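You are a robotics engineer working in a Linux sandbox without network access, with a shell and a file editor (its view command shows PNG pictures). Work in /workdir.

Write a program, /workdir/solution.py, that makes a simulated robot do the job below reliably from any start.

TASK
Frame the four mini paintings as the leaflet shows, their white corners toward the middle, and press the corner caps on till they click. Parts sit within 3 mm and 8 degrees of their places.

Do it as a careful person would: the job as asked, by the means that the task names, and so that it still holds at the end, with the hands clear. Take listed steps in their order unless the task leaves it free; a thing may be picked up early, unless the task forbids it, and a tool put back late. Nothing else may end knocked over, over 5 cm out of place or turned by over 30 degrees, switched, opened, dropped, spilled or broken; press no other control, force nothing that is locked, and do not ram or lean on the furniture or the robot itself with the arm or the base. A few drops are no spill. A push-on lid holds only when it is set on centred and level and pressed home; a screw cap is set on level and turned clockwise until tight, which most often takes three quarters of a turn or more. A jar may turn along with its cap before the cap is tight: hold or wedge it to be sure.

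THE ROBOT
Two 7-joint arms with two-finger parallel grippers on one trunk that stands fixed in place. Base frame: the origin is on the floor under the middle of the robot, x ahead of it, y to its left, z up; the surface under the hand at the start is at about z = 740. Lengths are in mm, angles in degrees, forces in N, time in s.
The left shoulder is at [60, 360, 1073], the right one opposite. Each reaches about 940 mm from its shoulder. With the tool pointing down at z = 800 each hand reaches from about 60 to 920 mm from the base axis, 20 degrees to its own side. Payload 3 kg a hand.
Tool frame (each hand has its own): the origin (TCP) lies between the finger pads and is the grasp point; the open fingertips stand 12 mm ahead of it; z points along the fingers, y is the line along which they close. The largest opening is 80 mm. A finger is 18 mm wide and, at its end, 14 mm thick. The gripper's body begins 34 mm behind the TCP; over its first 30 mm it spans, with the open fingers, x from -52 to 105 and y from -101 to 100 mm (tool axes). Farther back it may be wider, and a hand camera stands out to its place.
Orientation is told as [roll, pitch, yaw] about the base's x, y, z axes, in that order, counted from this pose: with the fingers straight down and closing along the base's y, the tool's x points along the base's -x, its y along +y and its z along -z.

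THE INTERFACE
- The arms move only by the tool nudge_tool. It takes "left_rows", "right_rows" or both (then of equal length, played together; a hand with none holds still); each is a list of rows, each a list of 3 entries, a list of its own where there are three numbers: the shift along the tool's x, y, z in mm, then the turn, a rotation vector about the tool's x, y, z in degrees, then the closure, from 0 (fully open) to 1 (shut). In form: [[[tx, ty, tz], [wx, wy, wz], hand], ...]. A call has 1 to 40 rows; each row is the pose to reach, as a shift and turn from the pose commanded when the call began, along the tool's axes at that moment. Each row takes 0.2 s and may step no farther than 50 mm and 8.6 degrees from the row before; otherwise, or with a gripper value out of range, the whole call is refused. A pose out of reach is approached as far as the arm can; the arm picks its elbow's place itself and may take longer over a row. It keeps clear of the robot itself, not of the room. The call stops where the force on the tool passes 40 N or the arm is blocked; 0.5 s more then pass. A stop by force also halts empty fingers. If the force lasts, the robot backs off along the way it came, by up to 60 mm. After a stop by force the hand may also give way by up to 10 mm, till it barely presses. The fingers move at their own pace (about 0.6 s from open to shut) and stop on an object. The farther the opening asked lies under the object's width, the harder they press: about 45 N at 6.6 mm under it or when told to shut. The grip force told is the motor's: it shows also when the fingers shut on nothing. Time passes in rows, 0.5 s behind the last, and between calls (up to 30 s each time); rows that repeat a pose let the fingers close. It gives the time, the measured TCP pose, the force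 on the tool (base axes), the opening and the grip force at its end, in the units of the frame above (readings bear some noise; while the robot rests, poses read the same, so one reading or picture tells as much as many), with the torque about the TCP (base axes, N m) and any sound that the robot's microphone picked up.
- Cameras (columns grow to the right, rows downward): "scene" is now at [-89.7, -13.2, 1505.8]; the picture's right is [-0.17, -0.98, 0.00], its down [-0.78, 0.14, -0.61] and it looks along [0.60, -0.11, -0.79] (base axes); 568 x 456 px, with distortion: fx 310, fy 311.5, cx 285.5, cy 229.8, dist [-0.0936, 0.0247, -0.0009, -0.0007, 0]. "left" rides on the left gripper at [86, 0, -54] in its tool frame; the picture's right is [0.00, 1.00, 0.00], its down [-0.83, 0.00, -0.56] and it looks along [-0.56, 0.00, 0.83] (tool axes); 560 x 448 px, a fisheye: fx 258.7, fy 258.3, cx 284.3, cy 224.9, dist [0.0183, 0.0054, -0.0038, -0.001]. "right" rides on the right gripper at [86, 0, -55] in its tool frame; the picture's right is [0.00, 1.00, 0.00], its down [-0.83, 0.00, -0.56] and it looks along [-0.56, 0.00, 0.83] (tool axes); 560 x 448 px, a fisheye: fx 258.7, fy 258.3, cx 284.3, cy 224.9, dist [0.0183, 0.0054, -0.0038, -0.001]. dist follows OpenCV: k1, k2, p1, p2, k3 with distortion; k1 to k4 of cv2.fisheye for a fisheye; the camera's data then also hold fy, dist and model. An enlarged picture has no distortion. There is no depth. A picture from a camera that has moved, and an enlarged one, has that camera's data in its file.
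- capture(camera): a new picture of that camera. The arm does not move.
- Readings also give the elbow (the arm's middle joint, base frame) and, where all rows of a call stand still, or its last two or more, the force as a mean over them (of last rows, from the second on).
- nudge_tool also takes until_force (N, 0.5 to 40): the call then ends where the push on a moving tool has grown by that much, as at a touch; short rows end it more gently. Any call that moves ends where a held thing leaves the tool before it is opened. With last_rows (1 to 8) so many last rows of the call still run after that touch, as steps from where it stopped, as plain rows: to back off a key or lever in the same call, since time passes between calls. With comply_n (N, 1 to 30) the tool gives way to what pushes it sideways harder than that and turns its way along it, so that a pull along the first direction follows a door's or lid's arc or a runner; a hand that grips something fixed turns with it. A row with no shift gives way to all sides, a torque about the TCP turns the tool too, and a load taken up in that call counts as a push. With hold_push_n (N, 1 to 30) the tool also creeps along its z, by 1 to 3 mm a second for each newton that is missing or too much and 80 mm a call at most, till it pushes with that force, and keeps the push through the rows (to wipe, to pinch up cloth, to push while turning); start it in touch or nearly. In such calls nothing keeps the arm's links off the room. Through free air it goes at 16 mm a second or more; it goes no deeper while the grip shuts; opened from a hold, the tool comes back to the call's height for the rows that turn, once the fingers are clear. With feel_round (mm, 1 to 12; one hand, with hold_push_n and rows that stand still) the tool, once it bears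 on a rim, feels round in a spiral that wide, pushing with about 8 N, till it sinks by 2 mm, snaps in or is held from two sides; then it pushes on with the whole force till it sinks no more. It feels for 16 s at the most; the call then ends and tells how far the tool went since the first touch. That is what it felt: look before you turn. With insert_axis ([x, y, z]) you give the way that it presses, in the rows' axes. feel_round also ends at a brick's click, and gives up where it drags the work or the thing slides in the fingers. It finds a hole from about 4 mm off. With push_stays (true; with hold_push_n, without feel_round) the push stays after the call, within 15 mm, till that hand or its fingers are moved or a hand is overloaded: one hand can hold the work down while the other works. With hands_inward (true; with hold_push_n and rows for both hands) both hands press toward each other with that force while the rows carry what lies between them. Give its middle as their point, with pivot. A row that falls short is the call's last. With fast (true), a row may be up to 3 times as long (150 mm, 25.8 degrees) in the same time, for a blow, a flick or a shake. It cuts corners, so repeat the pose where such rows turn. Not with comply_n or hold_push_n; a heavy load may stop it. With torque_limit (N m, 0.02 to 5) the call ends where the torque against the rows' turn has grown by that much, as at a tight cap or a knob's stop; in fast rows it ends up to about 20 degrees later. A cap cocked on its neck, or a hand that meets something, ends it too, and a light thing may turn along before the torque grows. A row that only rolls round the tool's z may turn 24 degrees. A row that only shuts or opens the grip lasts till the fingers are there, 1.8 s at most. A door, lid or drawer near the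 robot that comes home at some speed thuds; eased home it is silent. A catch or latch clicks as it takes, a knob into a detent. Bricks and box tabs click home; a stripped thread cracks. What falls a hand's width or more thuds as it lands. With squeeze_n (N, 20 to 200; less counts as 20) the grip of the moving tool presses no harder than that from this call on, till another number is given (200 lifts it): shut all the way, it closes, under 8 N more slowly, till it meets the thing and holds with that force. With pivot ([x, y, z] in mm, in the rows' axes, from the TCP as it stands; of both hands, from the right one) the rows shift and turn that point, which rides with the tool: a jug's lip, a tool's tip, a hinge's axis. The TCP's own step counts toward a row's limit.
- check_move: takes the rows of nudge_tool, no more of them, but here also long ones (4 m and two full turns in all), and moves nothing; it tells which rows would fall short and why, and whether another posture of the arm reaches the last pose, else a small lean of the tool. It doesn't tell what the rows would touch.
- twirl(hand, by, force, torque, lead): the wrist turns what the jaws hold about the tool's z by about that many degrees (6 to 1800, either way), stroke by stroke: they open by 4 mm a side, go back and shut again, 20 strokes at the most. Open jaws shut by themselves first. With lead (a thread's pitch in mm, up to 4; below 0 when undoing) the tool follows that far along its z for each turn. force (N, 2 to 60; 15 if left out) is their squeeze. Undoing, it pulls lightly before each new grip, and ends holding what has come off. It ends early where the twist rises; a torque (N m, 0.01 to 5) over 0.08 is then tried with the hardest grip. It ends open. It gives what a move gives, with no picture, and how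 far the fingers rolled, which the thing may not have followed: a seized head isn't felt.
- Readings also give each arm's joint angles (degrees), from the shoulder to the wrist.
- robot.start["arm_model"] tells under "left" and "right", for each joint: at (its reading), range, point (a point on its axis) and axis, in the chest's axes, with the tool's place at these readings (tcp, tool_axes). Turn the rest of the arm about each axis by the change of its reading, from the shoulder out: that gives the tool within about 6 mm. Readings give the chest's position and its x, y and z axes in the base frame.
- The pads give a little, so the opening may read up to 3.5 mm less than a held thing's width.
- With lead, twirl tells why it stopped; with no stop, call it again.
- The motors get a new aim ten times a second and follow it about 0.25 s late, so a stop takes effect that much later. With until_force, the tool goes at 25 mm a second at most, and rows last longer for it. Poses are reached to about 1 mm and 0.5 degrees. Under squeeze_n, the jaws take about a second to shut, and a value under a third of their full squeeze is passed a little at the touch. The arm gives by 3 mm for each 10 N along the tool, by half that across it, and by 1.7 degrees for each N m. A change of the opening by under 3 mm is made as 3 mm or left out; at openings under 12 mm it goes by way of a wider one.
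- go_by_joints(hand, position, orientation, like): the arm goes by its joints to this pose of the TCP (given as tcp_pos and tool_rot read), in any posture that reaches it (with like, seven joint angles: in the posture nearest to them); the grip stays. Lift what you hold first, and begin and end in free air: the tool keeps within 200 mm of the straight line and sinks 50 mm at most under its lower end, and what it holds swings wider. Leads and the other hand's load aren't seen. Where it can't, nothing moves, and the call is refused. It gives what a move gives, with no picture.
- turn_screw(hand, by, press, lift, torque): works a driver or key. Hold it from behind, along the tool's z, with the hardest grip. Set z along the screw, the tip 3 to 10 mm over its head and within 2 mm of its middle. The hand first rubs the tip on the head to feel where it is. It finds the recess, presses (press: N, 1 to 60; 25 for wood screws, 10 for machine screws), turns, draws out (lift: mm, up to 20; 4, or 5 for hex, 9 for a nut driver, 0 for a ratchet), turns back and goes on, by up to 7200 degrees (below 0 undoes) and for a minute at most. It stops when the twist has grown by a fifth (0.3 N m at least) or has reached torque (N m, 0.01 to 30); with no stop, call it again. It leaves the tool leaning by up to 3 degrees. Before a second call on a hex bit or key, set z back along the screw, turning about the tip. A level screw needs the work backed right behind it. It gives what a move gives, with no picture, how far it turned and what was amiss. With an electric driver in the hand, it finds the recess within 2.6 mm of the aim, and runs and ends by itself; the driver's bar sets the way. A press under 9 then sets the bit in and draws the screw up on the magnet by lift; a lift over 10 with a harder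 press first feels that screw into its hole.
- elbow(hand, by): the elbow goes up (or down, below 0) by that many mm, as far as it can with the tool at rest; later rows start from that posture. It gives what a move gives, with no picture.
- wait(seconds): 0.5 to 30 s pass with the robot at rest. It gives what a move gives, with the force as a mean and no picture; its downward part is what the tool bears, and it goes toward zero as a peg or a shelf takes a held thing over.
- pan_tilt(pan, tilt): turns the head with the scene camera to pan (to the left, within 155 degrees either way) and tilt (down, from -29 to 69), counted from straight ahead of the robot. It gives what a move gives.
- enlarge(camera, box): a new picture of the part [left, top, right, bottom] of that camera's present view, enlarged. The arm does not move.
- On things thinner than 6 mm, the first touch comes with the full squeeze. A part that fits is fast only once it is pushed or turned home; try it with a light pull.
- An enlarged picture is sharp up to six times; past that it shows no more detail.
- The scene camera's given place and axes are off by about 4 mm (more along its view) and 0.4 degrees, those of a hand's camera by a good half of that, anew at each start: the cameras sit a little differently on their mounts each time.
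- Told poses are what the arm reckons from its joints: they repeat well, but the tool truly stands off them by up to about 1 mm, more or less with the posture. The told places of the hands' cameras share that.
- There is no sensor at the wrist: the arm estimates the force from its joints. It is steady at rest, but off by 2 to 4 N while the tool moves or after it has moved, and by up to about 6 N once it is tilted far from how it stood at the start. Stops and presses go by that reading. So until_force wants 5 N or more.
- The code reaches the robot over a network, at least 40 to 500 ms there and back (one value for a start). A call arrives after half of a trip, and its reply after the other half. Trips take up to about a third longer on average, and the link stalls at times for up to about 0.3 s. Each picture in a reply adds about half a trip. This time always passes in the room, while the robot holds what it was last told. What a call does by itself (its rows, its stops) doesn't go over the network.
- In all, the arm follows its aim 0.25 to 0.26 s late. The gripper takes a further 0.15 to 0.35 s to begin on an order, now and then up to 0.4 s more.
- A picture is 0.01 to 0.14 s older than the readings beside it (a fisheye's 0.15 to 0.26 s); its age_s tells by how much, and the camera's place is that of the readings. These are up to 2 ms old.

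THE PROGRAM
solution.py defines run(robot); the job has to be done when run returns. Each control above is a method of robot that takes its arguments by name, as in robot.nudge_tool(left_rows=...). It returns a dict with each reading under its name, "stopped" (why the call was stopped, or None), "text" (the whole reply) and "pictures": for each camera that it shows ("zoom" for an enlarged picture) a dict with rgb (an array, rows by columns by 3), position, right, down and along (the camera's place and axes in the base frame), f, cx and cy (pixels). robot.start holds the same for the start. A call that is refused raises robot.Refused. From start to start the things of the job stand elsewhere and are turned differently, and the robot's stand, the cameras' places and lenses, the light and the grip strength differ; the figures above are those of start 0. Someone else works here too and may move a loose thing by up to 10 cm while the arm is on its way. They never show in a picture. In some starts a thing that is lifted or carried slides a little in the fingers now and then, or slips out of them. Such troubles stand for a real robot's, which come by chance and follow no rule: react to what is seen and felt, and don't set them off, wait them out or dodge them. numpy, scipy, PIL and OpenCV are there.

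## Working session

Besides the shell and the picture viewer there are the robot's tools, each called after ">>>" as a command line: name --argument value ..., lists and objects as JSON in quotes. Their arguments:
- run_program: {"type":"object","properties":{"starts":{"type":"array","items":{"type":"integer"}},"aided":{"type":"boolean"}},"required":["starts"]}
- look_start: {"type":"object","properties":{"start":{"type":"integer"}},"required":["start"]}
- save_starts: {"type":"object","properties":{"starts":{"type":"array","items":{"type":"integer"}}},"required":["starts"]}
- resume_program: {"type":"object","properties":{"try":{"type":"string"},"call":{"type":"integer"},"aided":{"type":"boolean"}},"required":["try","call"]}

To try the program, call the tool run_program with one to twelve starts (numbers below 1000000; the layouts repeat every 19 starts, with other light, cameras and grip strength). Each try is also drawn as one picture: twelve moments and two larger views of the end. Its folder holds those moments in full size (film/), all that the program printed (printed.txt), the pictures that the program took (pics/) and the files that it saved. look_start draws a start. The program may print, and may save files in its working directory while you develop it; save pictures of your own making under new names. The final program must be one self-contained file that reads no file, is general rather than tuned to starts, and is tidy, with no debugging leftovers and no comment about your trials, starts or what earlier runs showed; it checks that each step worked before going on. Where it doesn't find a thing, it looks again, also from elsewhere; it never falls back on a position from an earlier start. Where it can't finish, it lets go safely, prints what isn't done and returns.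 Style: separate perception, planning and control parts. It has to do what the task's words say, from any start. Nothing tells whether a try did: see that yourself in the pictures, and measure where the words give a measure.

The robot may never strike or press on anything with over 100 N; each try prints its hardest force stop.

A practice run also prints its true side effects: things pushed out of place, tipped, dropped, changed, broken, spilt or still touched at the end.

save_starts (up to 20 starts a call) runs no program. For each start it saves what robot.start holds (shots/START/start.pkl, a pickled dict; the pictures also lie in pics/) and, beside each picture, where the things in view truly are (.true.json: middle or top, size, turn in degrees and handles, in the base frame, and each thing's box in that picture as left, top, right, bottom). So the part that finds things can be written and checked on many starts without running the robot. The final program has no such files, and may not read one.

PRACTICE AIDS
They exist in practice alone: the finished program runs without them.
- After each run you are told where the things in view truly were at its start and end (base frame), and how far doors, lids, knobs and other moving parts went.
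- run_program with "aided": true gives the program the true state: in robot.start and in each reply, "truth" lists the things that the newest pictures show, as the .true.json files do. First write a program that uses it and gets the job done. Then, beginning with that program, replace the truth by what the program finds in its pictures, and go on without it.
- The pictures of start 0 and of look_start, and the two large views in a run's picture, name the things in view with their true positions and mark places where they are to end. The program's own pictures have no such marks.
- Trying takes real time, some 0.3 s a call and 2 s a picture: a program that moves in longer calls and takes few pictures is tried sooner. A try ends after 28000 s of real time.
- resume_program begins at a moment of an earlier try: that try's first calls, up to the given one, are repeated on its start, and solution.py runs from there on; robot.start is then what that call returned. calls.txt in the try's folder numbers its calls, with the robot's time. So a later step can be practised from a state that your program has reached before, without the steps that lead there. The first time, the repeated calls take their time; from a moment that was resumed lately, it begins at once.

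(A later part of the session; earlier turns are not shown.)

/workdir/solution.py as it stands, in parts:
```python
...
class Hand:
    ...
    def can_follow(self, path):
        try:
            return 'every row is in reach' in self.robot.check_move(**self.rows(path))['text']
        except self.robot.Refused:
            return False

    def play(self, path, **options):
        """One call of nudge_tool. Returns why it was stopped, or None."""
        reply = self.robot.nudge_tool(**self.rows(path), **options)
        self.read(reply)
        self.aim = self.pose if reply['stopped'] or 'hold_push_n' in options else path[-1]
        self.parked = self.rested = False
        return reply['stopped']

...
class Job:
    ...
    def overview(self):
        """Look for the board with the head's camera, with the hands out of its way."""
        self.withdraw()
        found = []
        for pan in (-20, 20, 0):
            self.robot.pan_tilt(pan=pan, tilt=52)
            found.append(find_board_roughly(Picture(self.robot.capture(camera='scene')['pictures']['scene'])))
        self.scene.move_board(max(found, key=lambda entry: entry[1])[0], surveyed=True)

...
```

View /workdir/v/end28.png

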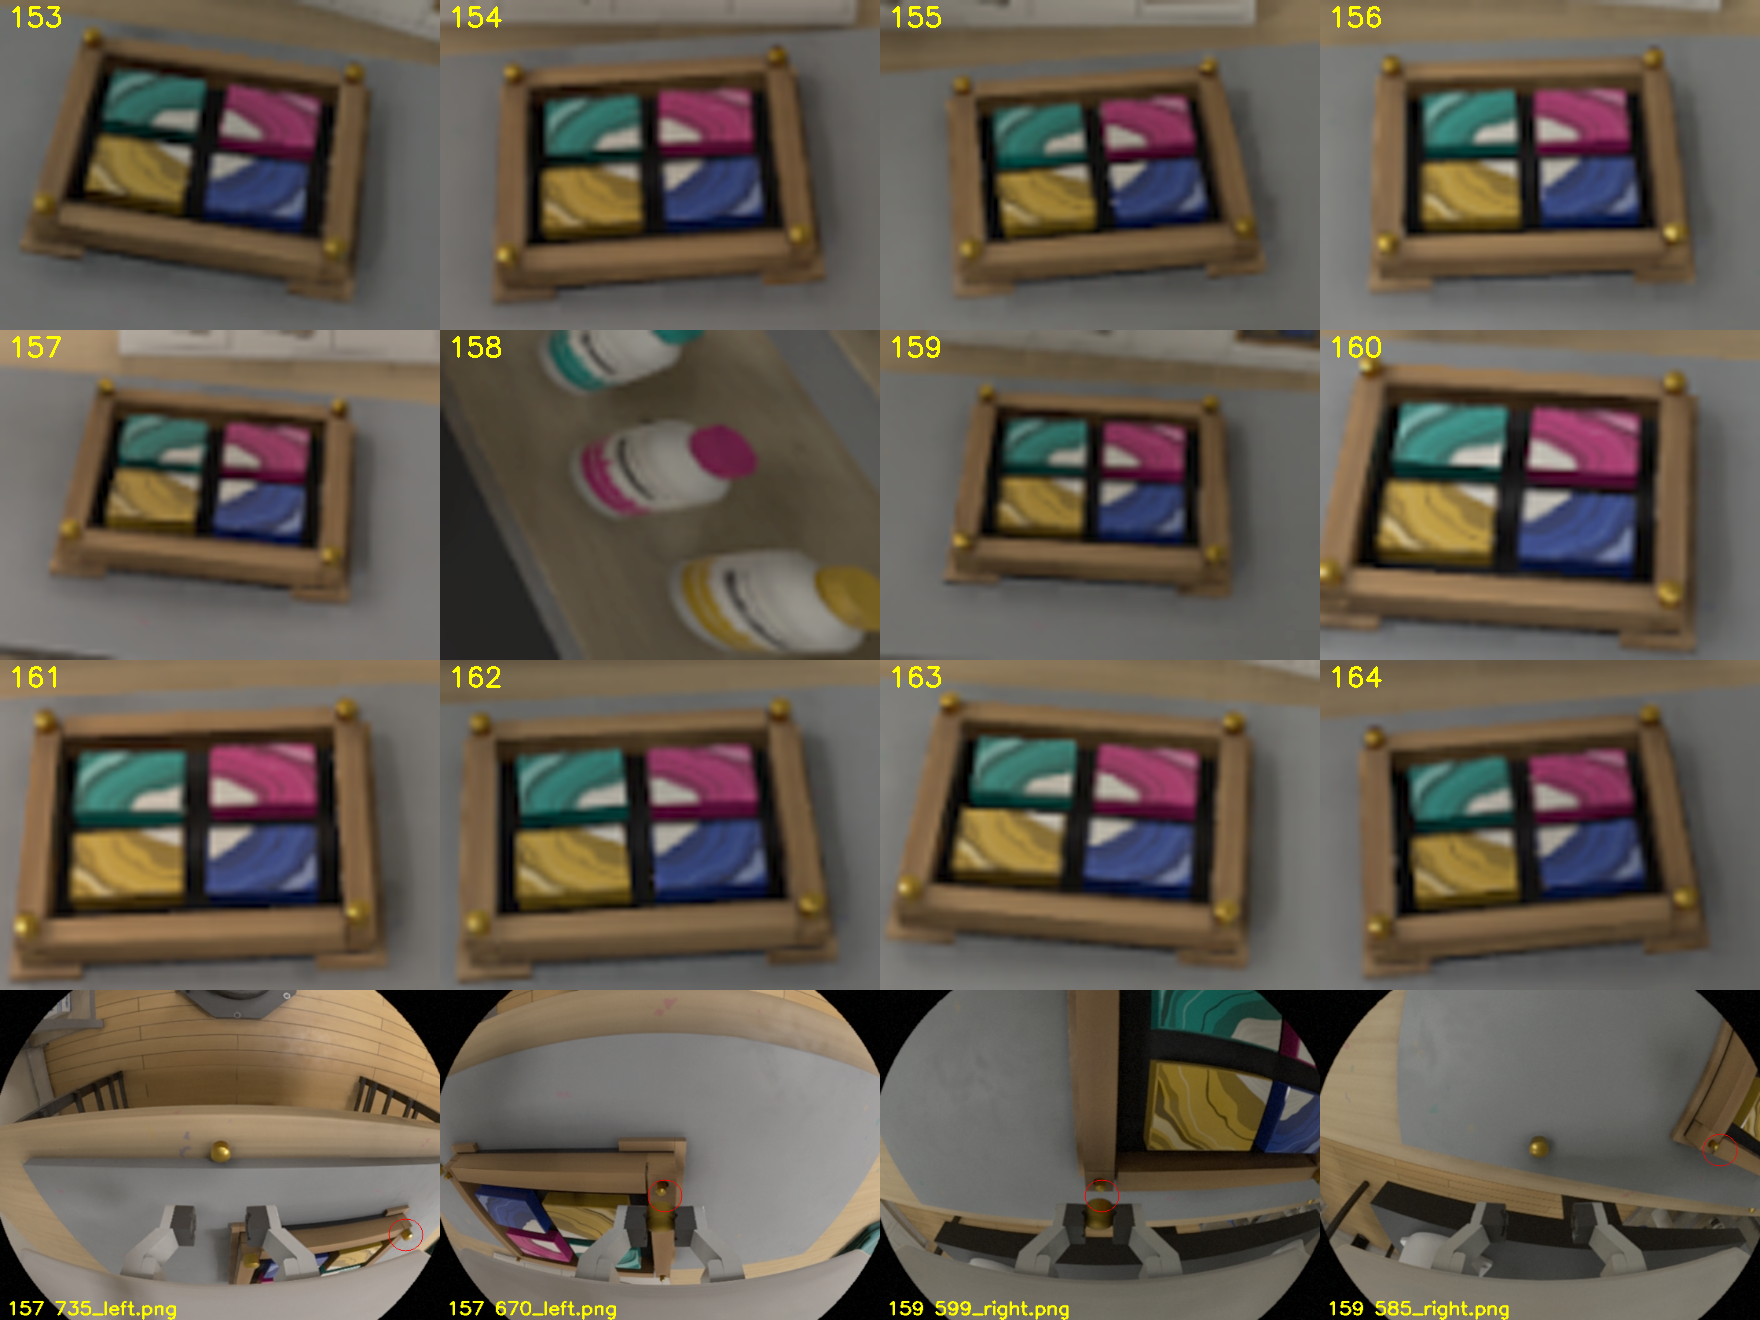

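```bash
cd /workdir; python3 - <<'E'
import glob,cv2,numpy as np
im=cv2.imread(sorted(glob.glob('runs/028_start158/film/*'))[-1])
c=cv2.resize(im[110:260,220:440],None,fx=4,fy=4,interpolation=cv2.INTER_CUBIC)
cv2.imwrite('v/end158.png',(255*(c/255.)**0.7).astype(np.uint8))
E
```

```text
(no output)
```

View /workdir/v/end158.png

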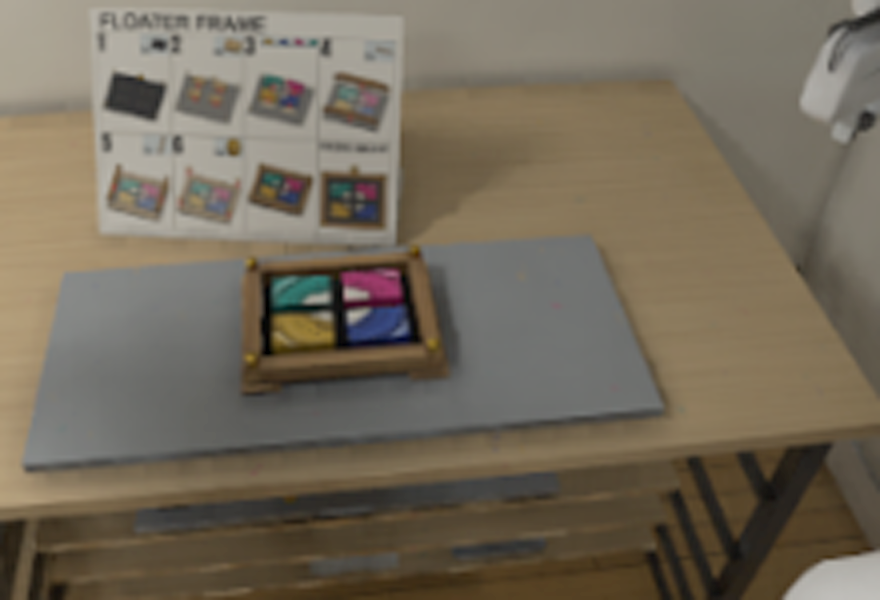

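>>> run_program --starts '[184,185,186,187,188,189,190,208,227]'

```text
start 184: the program ran to its end; ended at 898 s after 624 calls; force stops 0; side effects: none; picture: runs/029_start184/film.png
truly, at the start (base frame, mm): spacer block middle [488.0, 310.0, 768.0], turned -87.0 degrees; teal mini painting middle [565.0, -70.0, 766.0], turned 90.0 degrees; spacer block middle [488.0, -70.0, 768.0], turned -94.0 degrees; pink mini painting middle [640.0, 291.0, 766.0], turned -90.0 degrees; spacer block middle [378.0, 135.0, 768.0], turned -159.0 degrees; blue mini painting middle [650.0, -70.0, 766.0], turned -90.0 degrees; spacer block middle [410.0, -90.0, 768.0], turned -157.0 degrees; gold mini painting middle [565.0, 310.0, 766.0], turned -90.0 degrees; long rail middle [472.0, 382.0, 770.0], turned 2.0 degrees; short rail middle [535.0, -150.0, 770.0], turned 0.0 degrees; long rail middle [535.0, 445.0, 770.0], turned 0.0 degrees; short rail middle [538.0, -269.0, 749.0], turned -5.0 degrees; corner cap middle [389.0, 438.0, 765.0], turned -101.0 degrees; corner cap middle [404.0, 83.0, 765.0], turned -73.0 degrees; corner cap middle [356.0, 300.0, 747.0], turned -130.0 degrees; corner cap middle [437.0, 30.0, 765.0], turned -86.0 degrees
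truly, at the end (base frame, mm): teal mini painting middle [582.0, 163.0, 783.0], turned -90.0 degrees; pink mini painting middle [584.0, 76.0, 783.0], turned -91.0 degrees; spacer block middle [583.0, 164.0, 777.0], turned -90.0 degrees; blue mini painting middle [516.0, 76.0, 783.0], turned -90.0 degrees; gold mini painting middle [516.0, 165.0, 783.0], turned -89.0 degrees; long rail middle [634.0, 120.0, 779.0], turned -90.0 degrees; short rail middle [550.0, 16.0, 779.0], turned 0.0 degrees; long rail middle [465.0, 121.0, 779.0], turned -90.0 degrees; short rail middle [550.0, 225.0, 779.0], turned 180.0 degrees; corner cap middle [634.0, 17.0, 798.0], turned -160.0 degrees; corner cap middle [466.0, 16.0, 798.0], turned -72.0 degrees; corner cap middle [633.0, 225.0, 798.0], turned -91.0 degrees; corner cap middle [465.0, 224.0, 798.0], turned -86.0 degrees; red long-sleeved shirt middle [512.0, 774.0, 765.0], its own corners (two of the hem, then the upper outer ends) [[564.0, 690.0, 743.0], [519.0, 895.0, 742.0], [494.0, 819.0, 743.0], [534.0, 744.0, 748.0]], the middle of its top edge [433.0, 790.0, 747.0], 16% lying open; folded teal painting shirt middle [780.0, 765.0, 771.0], turned -89.0 degrees; folded teal painting shirt middle [790.0, 769.0, 750.0], turned -91.0 degrees

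start 185: the program ran to its end; ended at 968 s after 676 calls; force stops 0; side effects: none; picture: runs/029_start185/film.png
truly, at the start (base frame, mm): spacer block middle [378.0, 314.0, 768.0], turned 59.0 degrees; teal mini painting middle [351.0, -258.0, 760.0], turned -167.0 degrees; spacer block middle [373.0, -73.0, 768.0], turned 91.0 degrees; pink mini painting middle [550.0, 310.0, 766.0], turned 90.0 degrees; spacer block middle [281.0, 253.0, 768.0], turned 149.0 degrees; blue mini painting middle [550.0, -70.0, 766.0], turned -90.0 degrees; spacer block middle [298.0, -146.0, 768.0], turned 141.0 degrees; gold mini painting middle [465.0, 310.0, 766.0], turned -90.0 degrees; long rail middle [435.0, 390.0, 770.0], turned 0.0 degrees; short rail middle [435.0, -150.0, 770.0], turned 0.0 degrees; long rail middle [435.0, 445.0, 770.0], turned 0.0 degrees; short rail middle [510.0, -250.0, 767.0], turned -146.0 degrees; corner cap middle [278.0, 322.0, 765.0], turned -8.0 degrees; corner cap middle [614.0, 144.0, 747.0], turned 67.0 degrees; corner cap middle [256.0, -79.0, 747.0], turned -86.0 degrees; corner cap middle [255.0, 111.0, 747.0], turned -10.0 degrees
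truly, at the end (base frame, mm): teal mini painting middle [485.0, 164.0, 783.0], turned -88.0 degrees; spacer block middle [416.0, 76.0, 777.0], turned 90.0 degrees; pink mini painting middle [485.0, 76.0, 783.0], turned -90.0 degrees; blue mini painting middle [417.0, 75.0, 783.0], turned -90.0 degrees; spacer block middle [485.0, 76.0, 777.0], turned 90.0 degrees; gold mini painting middle [416.0, 163.0, 783.0], turned -89.0 degrees; long rail middle [366.0, 121.0, 779.0], turned -90.0 degrees; short rail middle [450.0, 16.0, 779.0], turned 0.0 degrees; long rail middle [535.0, 121.0, 779.0], turned -90.0 degrees; short rail middle [450.0, 225.0, 779.0], turned 0.0 degrees; corner cap middle [366.0, 224.0, 798.0], turned -23.0 degrees; corner cap middle [534.0, 17.0, 798.0], turned 122.0 degrees; corner cap middle [366.0, 16.0, 798.0], turned -123.0 degrees; corner cap middle [534.0, 225.0, 798.0], turned -168.0 degrees; folded teal painting shirt middle [680.0, 765.0, 771.0], turned -89.0 degrees; folded teal painting shirt middle [690.0, 769.0, 750.0], turned -91.0 degrees

start 186: the program ran to its end; ended at 822 s after 663 calls; force stops 0; side effects: none; picture: runs/029_start186/film.png
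truly, at the start (base frame, mm): spacer block middle [419.0, 340.0, 768.0], turned -97.0 degrees; teal mini painting middle [515.0, -70.0, 766.0], turned 90.0 degrees; spacer block middle [436.0, -99.0, 768.0], turned -109.0 degrees; pink mini painting middle [587.0, 286.0, 766.0], turned 24.0 degrees; spacer block middle [299.0, 372.0, 756.0], turned -98.0 degrees; blue mini painting middle [587.0, -139.0, 766.0], turned 79.0 degrees; spacer block middle [341.0, -106.0, 768.0], turned -114.0 degrees; gold mini painting middle [498.0, 300.0, 766.0], turned -88.0 degrees; long rail middle [485.0, 390.0, 770.0], turned 0.0 degrees; short rail middle [468.0, -238.0, 770.0], turned 179.0 degrees; long rail middle [527.0, 487.0, 768.0], turned -23.0 degrees; short rail middle [485.0, -205.0, 770.0], turned 0.0 degrees; corner cap middle [352.0, 72.0, 765.0], turned 176.0 degrees; corner cap middle [343.0, -11.0, 765.0], turned -59.0 degrees; corner cap middle [373.0, 158.0, 765.0], turned 48.0 degrees; corner cap middle [387.0, -29.0, 765.0], turned 84.0 degrees
truly, at the end (base frame, mm): teal mini painting middle [533.0, 164.0, 783.0], turned -92.0 degrees; pink mini painting middle [534.0, 77.0, 783.0], turned -90.0 degrees; blue mini painting middle [465.0, 77.0, 783.0], turned -90.0 degrees; gold mini painting middle [467.0, 165.0, 783.0], turned -91.0 degrees; long rail middle [415.0, 120.0, 779.0], turned -90.0 degrees; short rail middle [501.0, 225.0, 779.0], turned 180.0 degrees; long rail middle [584.0, 120.0, 779.0], turned -90.0 degrees; short rail middle [500.0, 16.0, 779.0], turned 0.0 degrees; corner cap middle [415.0, 16.0, 798.0], turned 175.0 degrees; corner cap middle [584.0, 224.0, 798.0], turned -29.0 degrees; corner cap middle [416.0, 224.0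, 798.0], turned 48.0 degrees; corner cap middle [583.0, 16.0, 798.0], turned 83.0 degrees; folded teal painting shirt middle [730.0, 766.0, 771.0], turned -89.0 degrees; red long-sleeved shirt middle [461.0, 774.0, 765.0], its own corners (two of the hem, then the upper outer ends) [[513.0, 690.0, 743.0], [468.0, 895.0, 742.0], [443.0, 819.0, 743.0], [484.0, 744.0, 748.0]], the middle of its top edge [383.0, 791.0, 747.0], 16% lying open; folded teal painting shirt middle [740.0, 770.0, 750.0], turned -91.0 degrees

start 187: the program ran to its end; ended at 935 s after 579 calls; force stops 0; side effects: none; picture: runs/029_start187/film.png
truly, at the start (base frame, mm): spacer block middle [494.0, 176.0, 768.0], turned -61.0 degrees; teal mini painting middle [565.0, -170.0, 766.0], turned 90.0 degrees; spacer block middle [488.0, -170.0, 768.0], turned -94.0 degrees; pink mini painting middle [650.0, 210.0, 766.0], turned 90.0 degrees; spacer block middle [381.0, 205.0, 768.0], turned 50.0 degrees; blue mini painting middle [650.0, -170.0, 766.0], turned -90.0 degrees; spacer block middle [420.0, -170.0, 768.0], turned -85.0 degrees; gold mini painting middle [565.0, 210.0, 766.0], turned -90.0 degrees; long rail middle [535.0, 290.0, 770.0], turned 0.0 degrees; short rail middle [535.0, -250.0, 770.0], turned 0.0 degrees; long rail middle [552.0, 364.0, 770.0], turned -158.0 degrees; short rail middle [558.0, -372.0, 749.0], turned 1.0 degrees; corner cap middle [400.0, 274.0, 765.0], turned 163.0 degrees; corner cap middle [407.0, -54.0, 765.0], turned 87.0 degrees; corner cap middle [355.0, 11.0, 747.0], turned 101.0 degrees; corner cap middle [365.0, -59.0, 747.0], turned 143.0 degrees
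truly, at the end (base frame, mm): teal mini painting middle [585.0, 64.0, 783.0], turned -89.0 degrees; pink mini painting middle [585.0, -24.0, 783.0], turned -90.0 degrees; blue mini painting middle [516.0, -24.0, 783.0], turned -90.0 degrees; gold mini painting middle [517.0, 64.0, 783.0], turned -89.0 degrees; long rail middle [466.0, 21.0, 779.0], turned -90.0 degrees; short rail middle [550.0, -84.0, 779.0], turned 0.0 degrees; long rail middle [635.0, 20.0, 779.0], turned 90.0 degrees; short rail middle [551.0, 125.0, 779.0], turned -180.0 degrees; corner cap middle [635.0, 125.0, 798.0], turned -179.0 degrees; corner cap middle [466.0, -83.0, 798.0], turned 87.0 degrees; corner cap middle [634.0, -83.0, 798.0], turned -98.0 degrees; corner cap middle [467.0, 125.0, 798.0], turned 143.0 degrees; red long-sleeved shirt middle [511.0, 674.0, 765.0], its own corners (two of the hem, then the upper outer ends) [[563.0, 590.0, 743.0], [518.0, 795.0, 742.0], [493.0, 719.0, 743.0], [534.0, 644.0, 748.0]], the middle of its top edge [433.0, 691.0, 747.0], 16% lying open; folded teal painting shirt middle [780.0, 666.0, 771.0], turned -89.0 degrees; folded teal painting shirt middle [790.0, 670.0, 750.0], turned -91.0 degrees

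start 188: the program ran to its end; ended at 684 s after 538 calls; force stops 0; side effects: none; picture: runs/029_start188/film.png
truly, at the start (base frame, mm): spacer block middle [378.0, 289.0, 768.0], turned -96.0 degrees; teal mini painting middle [429.0, -121.0, 766.0], turned 141.0 degrees; spacer block middle [309.0, -122.0, 768.0], turned -27.0 degrees; pink mini painting middle [568.0, 271.0, 766.0], turned -53.0 degrees; spacer block middle [307.0, 33.0, 768.0], turned 5.0 degrees; blue mini painting middle [550.0, -120.0, 766.0], turned -90.0 degrees; spacer block middle [303.0, -231.0, 768.0], turned -63.0 degrees; gold mini painting middle [465.0, 260.0, 766.0], turned -90.0 degrees; long rail middle [435.0, 340.0, 770.0], turned 0.0 degrees; short rail middle [519.0, -203.0, 770.0], turned -3.0 degrees; long rail middle [535.0, 397.0, 770.0], turned -10.0 degrees; short rail middle [530.0, -271.0, 770.0], turned -2.0 degrees; corner cap middle [605.0, 111.0, 747.0], turned 95.0 degrees; floater frame leaflet middle [764.0, 49.0, 873.0], turned -81.0 degrees; frame back panel middle [462.0, 70.0, 778.0], turned -90.0 degrees; framing board middle [435.0, 70.0, 752.0], turned -90.0 degrees
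truly, at the end (base frame, mm): teal mini painting middle [485.0, 113.0, 783.0], turned -88.0 degrees; pink mini painting middle [485.0, 25.0, 783.0], turned -90.0 degrees; blue mini painting middle [417.0, 25.0, 783.0], turned -90.0 degrees; gold mini painting middle [417.0, 114.0, 783.0], turned -88.0 degrees; long rail middle [366.0, 70.0, 779.0], turned -90.0 degrees; short rail middle [451.0, 175.0, 779.0], turned 0.0 degrees; long rail middle [535.0, 69.0, 779.0], turned -90.0 degrees; short rail middle [450.0, -35.0, 779.0], turned 0.0 degrees; corner cap middle [534.0, 174.0, 798.0], turned 59.0 degrees; corner cap middle [366.0, 174.0, 798.0], turned 95.0 degrees; corner cap middle [366.0, -34.0, 798.0], turned -55.0 degrees; corner cap middle [534.0, -34.0, 798.0], turned 95.0 degrees; folded teal painting shirt middle [680.0, 715.0, 771.0], turned -89.0 degrees; folded teal painting shirt middle [690.0, 719.0, 750.0], turned -91.0 degrees; red long-sleeved shirt middle [412.0, 724.0, 765.0], its own corners (two of the hem, then the upper outer ends) [[464.0, 640.0, 743.0], [419.0, 845.0, 742.0], [394.0, 769.0, 743.0], [434.0, 694.0, 748.0]], the middle of its top edge [333.0, 740.0, 747.0], 16% lying open

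start 189: the program ran to its end; ended at 954 s after 686 calls; force stops 0; side effects: none; picture: runs/029_start189/film.png
truly, at the start (base frame, mm): spacer block middle [515.0, 248.0, 763.0], turned 111.0 degrees; teal mini painting middle [715.0, -220.0, 766.0], turned 90.0 degrees; spacer block middle [623.0, -203.0, 768.0], turned -81.0 degrees; pink mini painting middle [814.0, 135.0, 766.0], turned 149.0 degrees; spacer block middle [541.0, 100.0, 768.0], turned 29.0 degrees; blue mini painting middle [800.0, -220.0, 766.0], turned -90.0 degrees; spacer block middle [548.0, -240.0, 768.0], turned 61.0 degrees; gold mini painting middle [699.0, 182.0, 766.0], turned 89.0 degrees; long rail middle [685.0, 240.0, 770.0], turned 0.0 degrees; short rail middle [685.0, -300.0, 770.0], turned 0.0 degrees; long rail middle [766.0, 303.0, 770.0], turned -165.0 degrees; short rail middle [700.0, -386.0, 770.0], turned -166.0 degrees; corner cap middle [518.0, -67.0, 747.0], turned 82.0 degrees; corner cap middle [518.0, -108.0, 747.0], turned 99.0 degrees; corner cap middle [538.0, 195.0, 765.0], turned 105.0 degrees; corner cap middle [578.0, 169.0, 765.0], turned -89.0 degrees
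truly, at the end (base frame, mm): teal mini painting middle [734.0, 14.0, 783.0], turned -92.0 degrees; pink mini painting middle [735.0, -74.0, 783.0], turned -90.0 degrees; blue mini painting middle [667.0, -75.0, 783.0], turned -90.0 degrees; gold mini painting middle [666.0, 13.0, 783.0], turned -92.0 degrees; long rail middle [616.0, -30.0, 779.0], turned 90.0 degrees; short rail middle [701.0, -135.0, 779.0], turned 0.0 degrees; long rail middle [785.0, -30.0, 779.0], turned 90.0 degrees; short rail middle [701.0, 74.0, 779.0], turned 180.0 degrees; corner cap middle [785.0, 74.0, 798.0], turned -86.0 degrees; corner cap middle [784.0, -134.0, 798.0], turned -53.0 degrees; corner cap middle [616.0, -134.0, 798.0], turned 106.0 degrees; corner cap middle [617.0, 74.0, 798.0], turned 6.0 degrees; red long-sleeved shirt middle [662.0, 624.0, 765.0], its own corners (two of the hem, then the upper outer ends) [[714.0, 540.0, 743.0], [669.0, 745.0, 742.0], [644.0, 669.0, 743.0], [684.0, 594.0, 748.0]], the middle of its top edge [583.0, 640.0, 747.0], 16% lying open

start 190: the program ran to its end; ended at 861 s after 581 calls; force stops 0; side effects: none; picture: runs/029_start190/film.png
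truly, at the start (base frame, mm): spacer block middle [438.0, 110.0, 768.0], turned -87.0 degrees; teal mini painting middle [607.0, -267.0, 766.0], turned -24.0 degrees; spacer block middle [342.0, -362.0, 768.0], turned -161.0 degrees; pink mini painting middle [600.0, 110.0, 766.0], turned 90.0 degrees; spacer block middle [375.0, 83.0, 768.0], turned 149.0 degrees; blue mini painting middle [496.0, -461.0, 757.0], turned 179.0 degrees; spacer block middle [356.0, -295.0, 768.0], turned -42.0 degrees; gold mini painting middle [515.0, 110.0, 766.0], turned -90.0 degrees; long rail middle [485.0, 190.0, 770.0], turned 0.0 degrees; short rail middle [485.0, -350.0, 770.0], turned 0.0 degrees; long rail middle [485.0, 245.0, 770.0], turned 0.0 degrees; short rail middle [485.0, -405.0, 770.0], turned 0.0 degrees; corner cap middle [457.0, 287.0, 747.0], turned -4.0 degrees; corner cap middle [653.0, -149.0, 747.0], turned -91.0 degrees; corner cap middle [329.0, -193.0, 765.0], turned 81.0 degrees; corner cap middle [330.0, -61.0, 765.0], turned -80.0 degrees
truly, at the end (base frame, mm): teal mini painting middle [535.0, -37.0, 783.0], turned -89.0 degrees; pink mini painting middle [534.0, -123.0, 783.0], turned -90.0 degrees; blue mini painting middle [466.0, -125.0, 783.0], turned -90.0 degrees; spacer block middle [466.0, -124.0, 777.0], turned -90.0 degrees; gold mini painting middle [467.0, -36.0, 783.0], turned -89.0 degrees; long rail middle [585.0, -79.0, 779.0], turned -90.0 degrees; short rail middle [499.0, -184.0, 779.0], turned 0.0 degrees; long rail middle [415.0, -80.0, 779.0], turned -90.0 degrees; short rail middle [501.0, 25.0, 779.0], turned 0.0 degrees; corner cap middle [584.0, 24.0, 798.0], turned 114.0 degrees; corner cap middle [416.0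, -184.0, 798.0], turned -38.0 degrees; corner cap middle [416.0, 24.0, 798.0], turned 112.0 degrees; corner cap middle [584.0, -184.0, 798.0], turned -66.0 degrees; folded teal painting shirt middle [730.0, 566.0, 771.0], turned -89.0 degrees; red long-sleeved shirt middle [462.0, 574.0, 765.0], its own corners (two of the hem, then the upper outer ends) [[514.0, 490.0, 743.0], [468.0, 695.0, 742.0], [443.0, 619.0, 743.0], [484.0, 544.0, 748.0]], the middle of its top edge [383.0, 591.0, 747.0], 16% lying open; folded teal painting shirt middle [740.0, 570.0, 750.0], turned -91.0 degrees

start 208: the program ran to its end; ended at 867 s after 614 calls; force stops 0; side effects: none; picture: runs/029_start208/film.png
truly, at the start (base frame, mm): spacer block middle [515.0, 248.0, 763.0], turned 111.0 degrees; teal mini painting middle [715.0, -220.0, 766.0], turned 90.0 degrees; spacer block middle [623.0, -203.0, 768.0], turned -81.0 degrees; pink mini painting middle [814.0, 135.0, 766.0], turned 149.0 degrees; spacer block middle [541.0, 100.0, 768.0], turned 29.0 degrees; blue mini painting middle [800.0, -220.0, 766.0], turned -90.0 degrees; spacer block middle [548.0, -240.0, 768.0], turned 61.0 degrees; gold mini painting middle [699.0, 182.0, 766.0], turned 89.0 degrees; long rail middle [685.0, 240.0, 770.0], turned 0.0 degrees; short rail middle [685.0, -300.0, 770.0], turned 0.0 degrees; long rail middle [766.0, 303.0, 770.0], turned -165.0 degrees; short rail middle [700.0, -386.0, 770.0], turned -166.0 degrees; corner cap middle [518.0, -67.0, 747.0], turned 82.0 degrees; corner cap middle [518.0, -108.0, 747.0], turned 99.0 degrees; corner cap middle [538.0, 195.0, 765.0], turned 105.0 degrees; corner cap middle [578.0, 169.0, 765.0], turned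 -89.0 degrees
truly, at the end (base frame, mm): spacer block middle [735.0, 14.0, 777.0], turned 91.0 degrees; teal mini painting middle [735.0, 14.0, 783.0], turned -88.0 degrees; pink mini painting middle [736.0, -74.0, 783.0], turned -90.0 degrees; blue mini painting middle [667.0, -73.0, 783.0], turned -88.0 degrees; gold mini painting middle [666.0, 15.0, 783.0], turned -90.0 degrees; long rail middle [616.0, -29.0, 779.0], turned 90.0 degrees; short rail middle [700.0, -134.0, 779.0], turned 0.0 degrees; long rail middle [785.0, -30.0, 779.0], turned 90.0 degrees; short rail middle [701.0, 75.0, 779.0], turned 180.0 degrees; corner cap middle [785.0, 74.0, 798.0], turned -22.0 degrees; corner cap middle [785.0, -134.0, 798.0], turned -60.0 degrees; corner cap middle [617.0, -133.0, 798.0], turned 90.0 degrees; corner cap middle [617.0, 75.0, 798.0], turned -89.0 degrees; red long-sleeved shirt middle [662.0, 624.0, 765.0], its own corners (two of the hem, then the upper outer ends) [[714.0, 540.0, 743.0], [669.0, 745.0, 742.0], [644.0, 669.0, 743.0], [684.0, 594.0, 748.0]], the middle of its top edge [583.0, 640.0, 747.0], 16% lying open

start 227: the program ran to its end; ended at 939 s after 635 calls; force stops 0; side effects: none; picture: runs/029_start227/film.png
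truly, at the start (base frame, mm): spacer block middle [515.0, 248.0, 763.0], turned 111.0 degrees; teal mini painting middle [715.0, -220.0, 766.0], turned 90.0 degrees; spacer block middle [623.0, -203.0, 768.0], turned -81.0 degrees; pink mini painting middle [814.0, 135.0, 766.0], turned 149.0 degrees; spacer block middle [541.0, 100.0, 768.0], turned 29.0 degrees; blue mini painting middle [800.0, -220.0, 766.0], turned -90.0 degrees; spacer block middle [548.0, -240.0, 768.0], turned 61.0 degrees; gold mini painting middle [699.0, 182.0, 766.0], turned 89.0 degrees; long rail middle [685.0, 240.0, 770.0], turned 0.0 degrees; short rail middle [685.0, -300.0, 770.0], turned 0.0 degrees; long rail middle [766.0, 303.0, 770.0], turned -165.0 degrees; short rail middle [700.0, -386.0, 770.0], turned -166.0 degrees; corner cap middle [518.0, -67.0, 747.0], turned 82.0 degrees; corner cap middle [518.0, -108.0, 747.0], turned 99.0 degrees; corner cap middle [538.0, 195.0, 765.0], turned 105.0 degrees; corner cap middle [578.0, 169.0, 765.0], turned -89.0 degrees
truly, at the end (base frame, mm): teal mini painting middle [734.0, 15.0, 783.0], turned -91.0 degrees; pink mini painting middle [736.0, -74.0, 783.0], turned -90.0 degrees; blue mini painting middle [667.0, -74.0, 783.0], turned -90.0 degrees; gold mini painting middle [666.0, 13.0, 783.0], turned -90.0 degrees; long rail middle [616.0, -29.0, 779.0], turned 90.0 degrees; short rail middle [700.0, -134.0, 779.0], turned 0.0 degrees; long rail middle [786.0, -30.0, 779.0], turned 90.0 degrees; short rail middle [701.0, 75.0, 779.0], turned 180.0 degrees; corner cap middle [785.0, 74.0, 798.0], turned -131.0 degrees; corner cap middle [785.0, -134.0, 798.0], turned -58.0 degrees; corner cap middle [617.0, -134.0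, 798.0], turned 90.0 degrees; corner cap middle [617.0, 74.0, 798.0], turned -88.0 degrees; red long-sleeved shirt middle [662.0, 624.0, 765.0], its own corners (two of the hem, then the upper outer ends) [[714.0, 540.0, 743.0], [669.0, 745.0, 742.0], [644.0, 669.0, 743.0], [684.0, 594.0, 748.0]], the middle of its top edge [583.0, 640.0, 747.0], 16% lying open
```

```bash
cd /workdir; python3 - <<'E'
import re,glob,cv2,numpy as np,json,os
code={'nudge_tool':'n','wait':'w','capture':'c','enlarge':'e','check_move':'k','elbow':'b','pan_tilt':'p'}
tiles=[];slips=[]
for d in sorted(glob.glob('runs/028_start*')+glob.glob('runs/029_start*')):
    s=d[-3:]
    L=[l.split() for l in open(d+'/calls.txt') if l.split() and l.split()[-1] in code]
    seq=''.join(code[l[-1]] for l in L)
    clicks=len(re.findall(r'wcee?n{5,}(?=k)',seq))
    ev=[m for m in re.finditer(r'([ekbc])(n{2,})wc(?!e)',seq) if m.start()>45]
    caps=sorted([f for f in glob.glob(d+'/pics/*_left.png')+glob.glob(d+'/pics/*_right.png') if not os.path.basename(f).startswith('000')],key=lambda f:int(os.path.basename(f).split('_')[0]))
    print(s,'clicks',clicks,'printed',os.path.getsize(d+'/printed.txt'),'captures',seq.count('c'),len(caps),[(m.start(),m.group(0)) for m in ev])
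    for m in ev:
        k=seq[:m.end()].count('c')-1
        if len(caps)==seq.count('c'):
            im=cv2.imread(caps[k]); im=(255*(im/255.)**0.7).astype(np.uint8); cv2.putText(im,f'{s} #{m.start()} {m.group(1)}',(8,36),0,1.2,(0,255,255),3); slips.append(cv2.resize(im,(350,280)))
    if '029' in d:
        im=cv2.imread(sorted(glob.glob(d+'/film/*'))[-1])
        hsv=cv2.cvtColor(im,cv2.COLOR_BGR2HSV); m=((hsv[...,0]>150)&(hsv[...,0]<172)&(hsv[...,1]>130)&(hsv[...,2]>50)).astype(np.float32); m[:,:200]=0; m[:,440:]=0; m[300:]=0
        y,x=np.unravel_index(np.argmax(cv2.blur(m,(9,9))),m.shape)
        c=im[max(0,y-26):y+46,max(0,x-60):x+36]; c=cv2.resize(c,(440,330),interpolation=cv2.INTER_CUBIC); c=(255*(c/255.)**0.7).astype(np.uint8)
        cv2.putText(c,s,(8,26),0,0.9,(0,255,255),2); tiles.append(c)
cv2.imwrite('v/end29.png',np.vstack([np.hstack(tiles[i:i+3]) for i in (0,3,6)]))
while len(slips)%5 or not slips: slips.append(np.zeros((280,350,3),np.uint8))
cv2.imwrite('v/slips.png',np.vstack([np.hstack(slips[i:i+5]) for i in range(0,len(slips),5)]))
E
cmp solution.py solution_v9_plain.bak && cmp solution.py runs/029_start227/solution.py && echo "same file"; grep -n "open(\|pickle\|import " solution.py; wc -l solution.py
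```

```text
153 clicks 4 printed 0 captures 45 45 []
154 clicks 4 printed 0 captures 46 46 []
155 clicks 4 printed 0 captures 49 49 []
156 clicks 4 printed 0 captures 49 49 [(155, 'ennwc')]
157 clicks 4 printed 0 captures 79 79 [(54, 'ennwc'), (157, 'knnwc')]
158 clicks 4 printed 0 captures 50 50 [(324, 'ennnnnnnnwc')]
159 clicks 4 printed 0 captures 55 55 [(137, 'knnwc'), (261, 'knnwc')]
160 clicks 4 printed 0 captures 52 52 [(415, 'ennnnnnwc')]
161 clicks 4 printed 0 captures 46 46 []
162 clicks 4 printed 0 captures 51 51 []
163 clicks 4 printed 0 captures 49 49 [(185, 'ennwc'), (204, 'knnwc')]
164 clicks 4 printed 0 captures 49 49 []
184 clicks 6 printed 0 captures 56 56 [(170, 'ennwc'), (289, 'ennnnnnnnwc')]
185 clicks 4 printed 0 captures 52 52 []
186 clicks 4 printed 0 captures 59 59 [(189, 'knnnwc')]
187 clicks 4 printed 0 captures 47 47 []
188 clicks 4 printed 0 captures 45 45 []
189 clicks 4 printed 0 captures 56 56 [(343, 'knnwc')]
190 clicks 4 printed 0 captures 47 47 []
208 clicks 4 printed 0 captures 51 51 [(144, 'knnnwc')]
227 clicks 7 printed 0 captures 52 52 [(52, 'ennwc')]
same file
7:import itertools
8:from dataclasses import dataclass
9:from functools import cache, cached_property
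11:import cv2
12:import numpy as np
13:from scipy.spatial.transform import Rotation
2584 solution.py
```

View /workdir/v/end29.png

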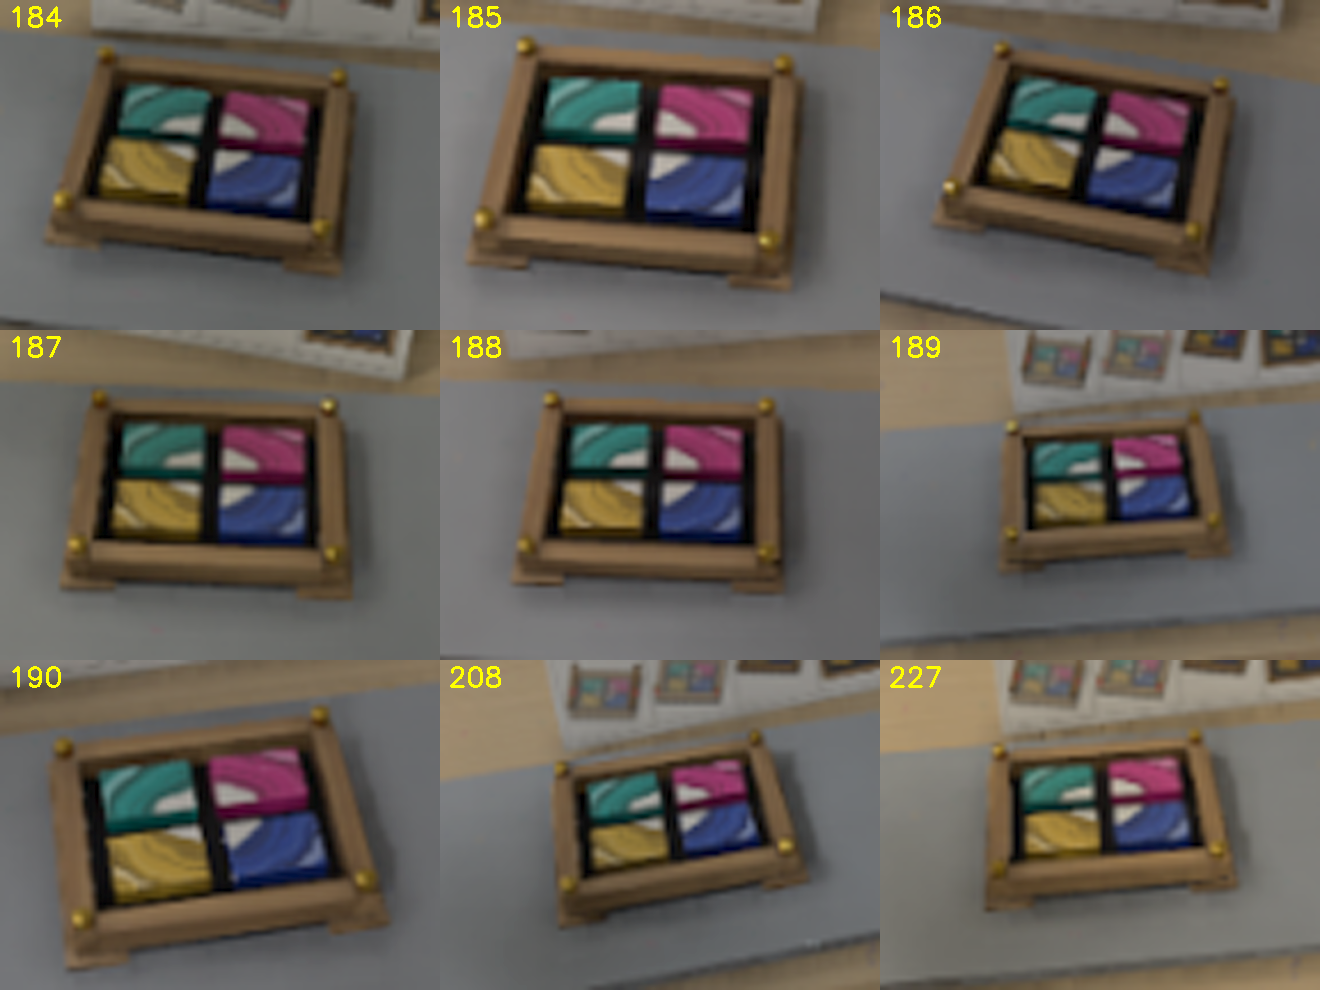

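View /workdir/v/slips.png

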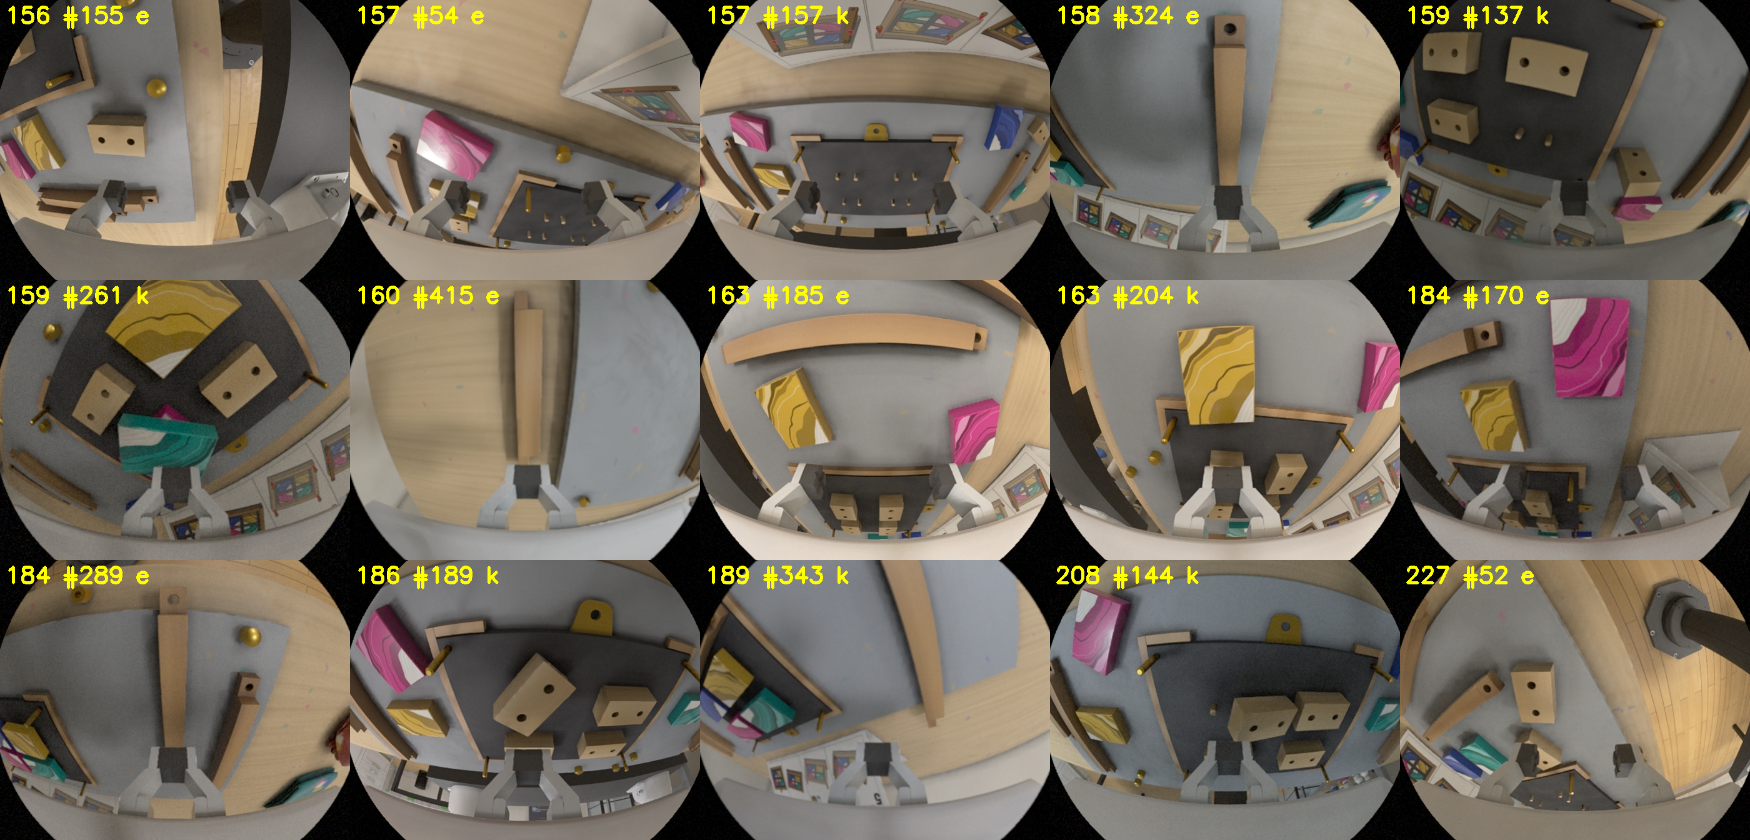

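```bash
cd /workdir; python3 - <<'E'
import re,glob,cv2,numpy as np,json,os
code={'nudge_tool':'n','wait':'w','capture':'c','enlarge':'e','check_move':'k','elbow':'b','pan_tilt':'p'}
T=[]
def load(d):
    L=[l.split() for l in open(d+'/calls.txt') if l.split() and l.split()[-1] in code]
    caps=sorted([f for f in glob.glob(d+'/pics/*_left.png')+glob.glob(d+'/pics/*_right.png') if not os.path.basename(f).startswith('000')],key=lambda f:int(os.path.basename(f).split('_')[0]))
    return L,''.join(code[l[-1]] for l in L),caps
def tile(f,t):
    im=cv2.imread(f); im=(255*(im/255.)**0.7).astype(np.uint8); cv2.putText(im,t,(8,36),0,1.2,(0,255,255),3); T.append(cv2.resize(im,(320,256)))
for d in ('runs/029_start184','runs/029_start227'):
    L,seq,caps=load(d)
    for m in re.finditer(r'wcee?n{5,}(?=k)',seq):
        print(d[-3:],m.start(),L[m.start()][1],m.group(0),seq[m.end():m.end()+8]); tile(caps[seq[:m.end()].count('c')-1],f'{d[-3:]} #{m.start()}')
L,seq,caps=load('runs/028_start157'); print(seq[:260])
for k in (9,10,14,20,26,32,38,40,41,42,43): tile(caps[k],f'157 c{k}')
cv2.imwrite('v/retry.png',np.vstack([np.hstack(T[i:i+6]) for i in range(0,24,6)]))
E
```

```text
184 88 130.4 wcennnnn knwcennn
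184 487 682.4 wcennnnnn knwceknn
184 509 710.0 wcennnnnnn knwceknw
184 536 747.6 wcennnnnn knwceknw
184 559 793.0 wcennnnnn knnnnknw
184 611 877.7 wcennnnnnnn kn
227 238 351.9 wcennnnnnn knwcennn
227 368 545.6 wceennnnnn knwceenn
227 380 561.0 wceennnnnnn knwceenn
227 498 718.9 wcennnnnnn knwceknw
227 525 756.9 wcennnnnnn knwceknw
227 569 826.0 wcennnnnnnn knknwcek
227 622 917.0 wcennnnnnnn kn
knkneewckneewcknwcknwcknkneewckneewcknwcknwcknknwceknwennwcknwcknwcknwcnknwceknwennnnnknnnnknwceknwenwcknwcknwcknwcnknwcenwcknwcknwcknwcnknwceknwenwcknwcknwcknnwcnknwcenwcknwcknwcknwcnknwcknwcknwcknwcknknwcknwcknwcknwcknwceknwennnnnnknwcennnnnnweknknwceknwennn
```

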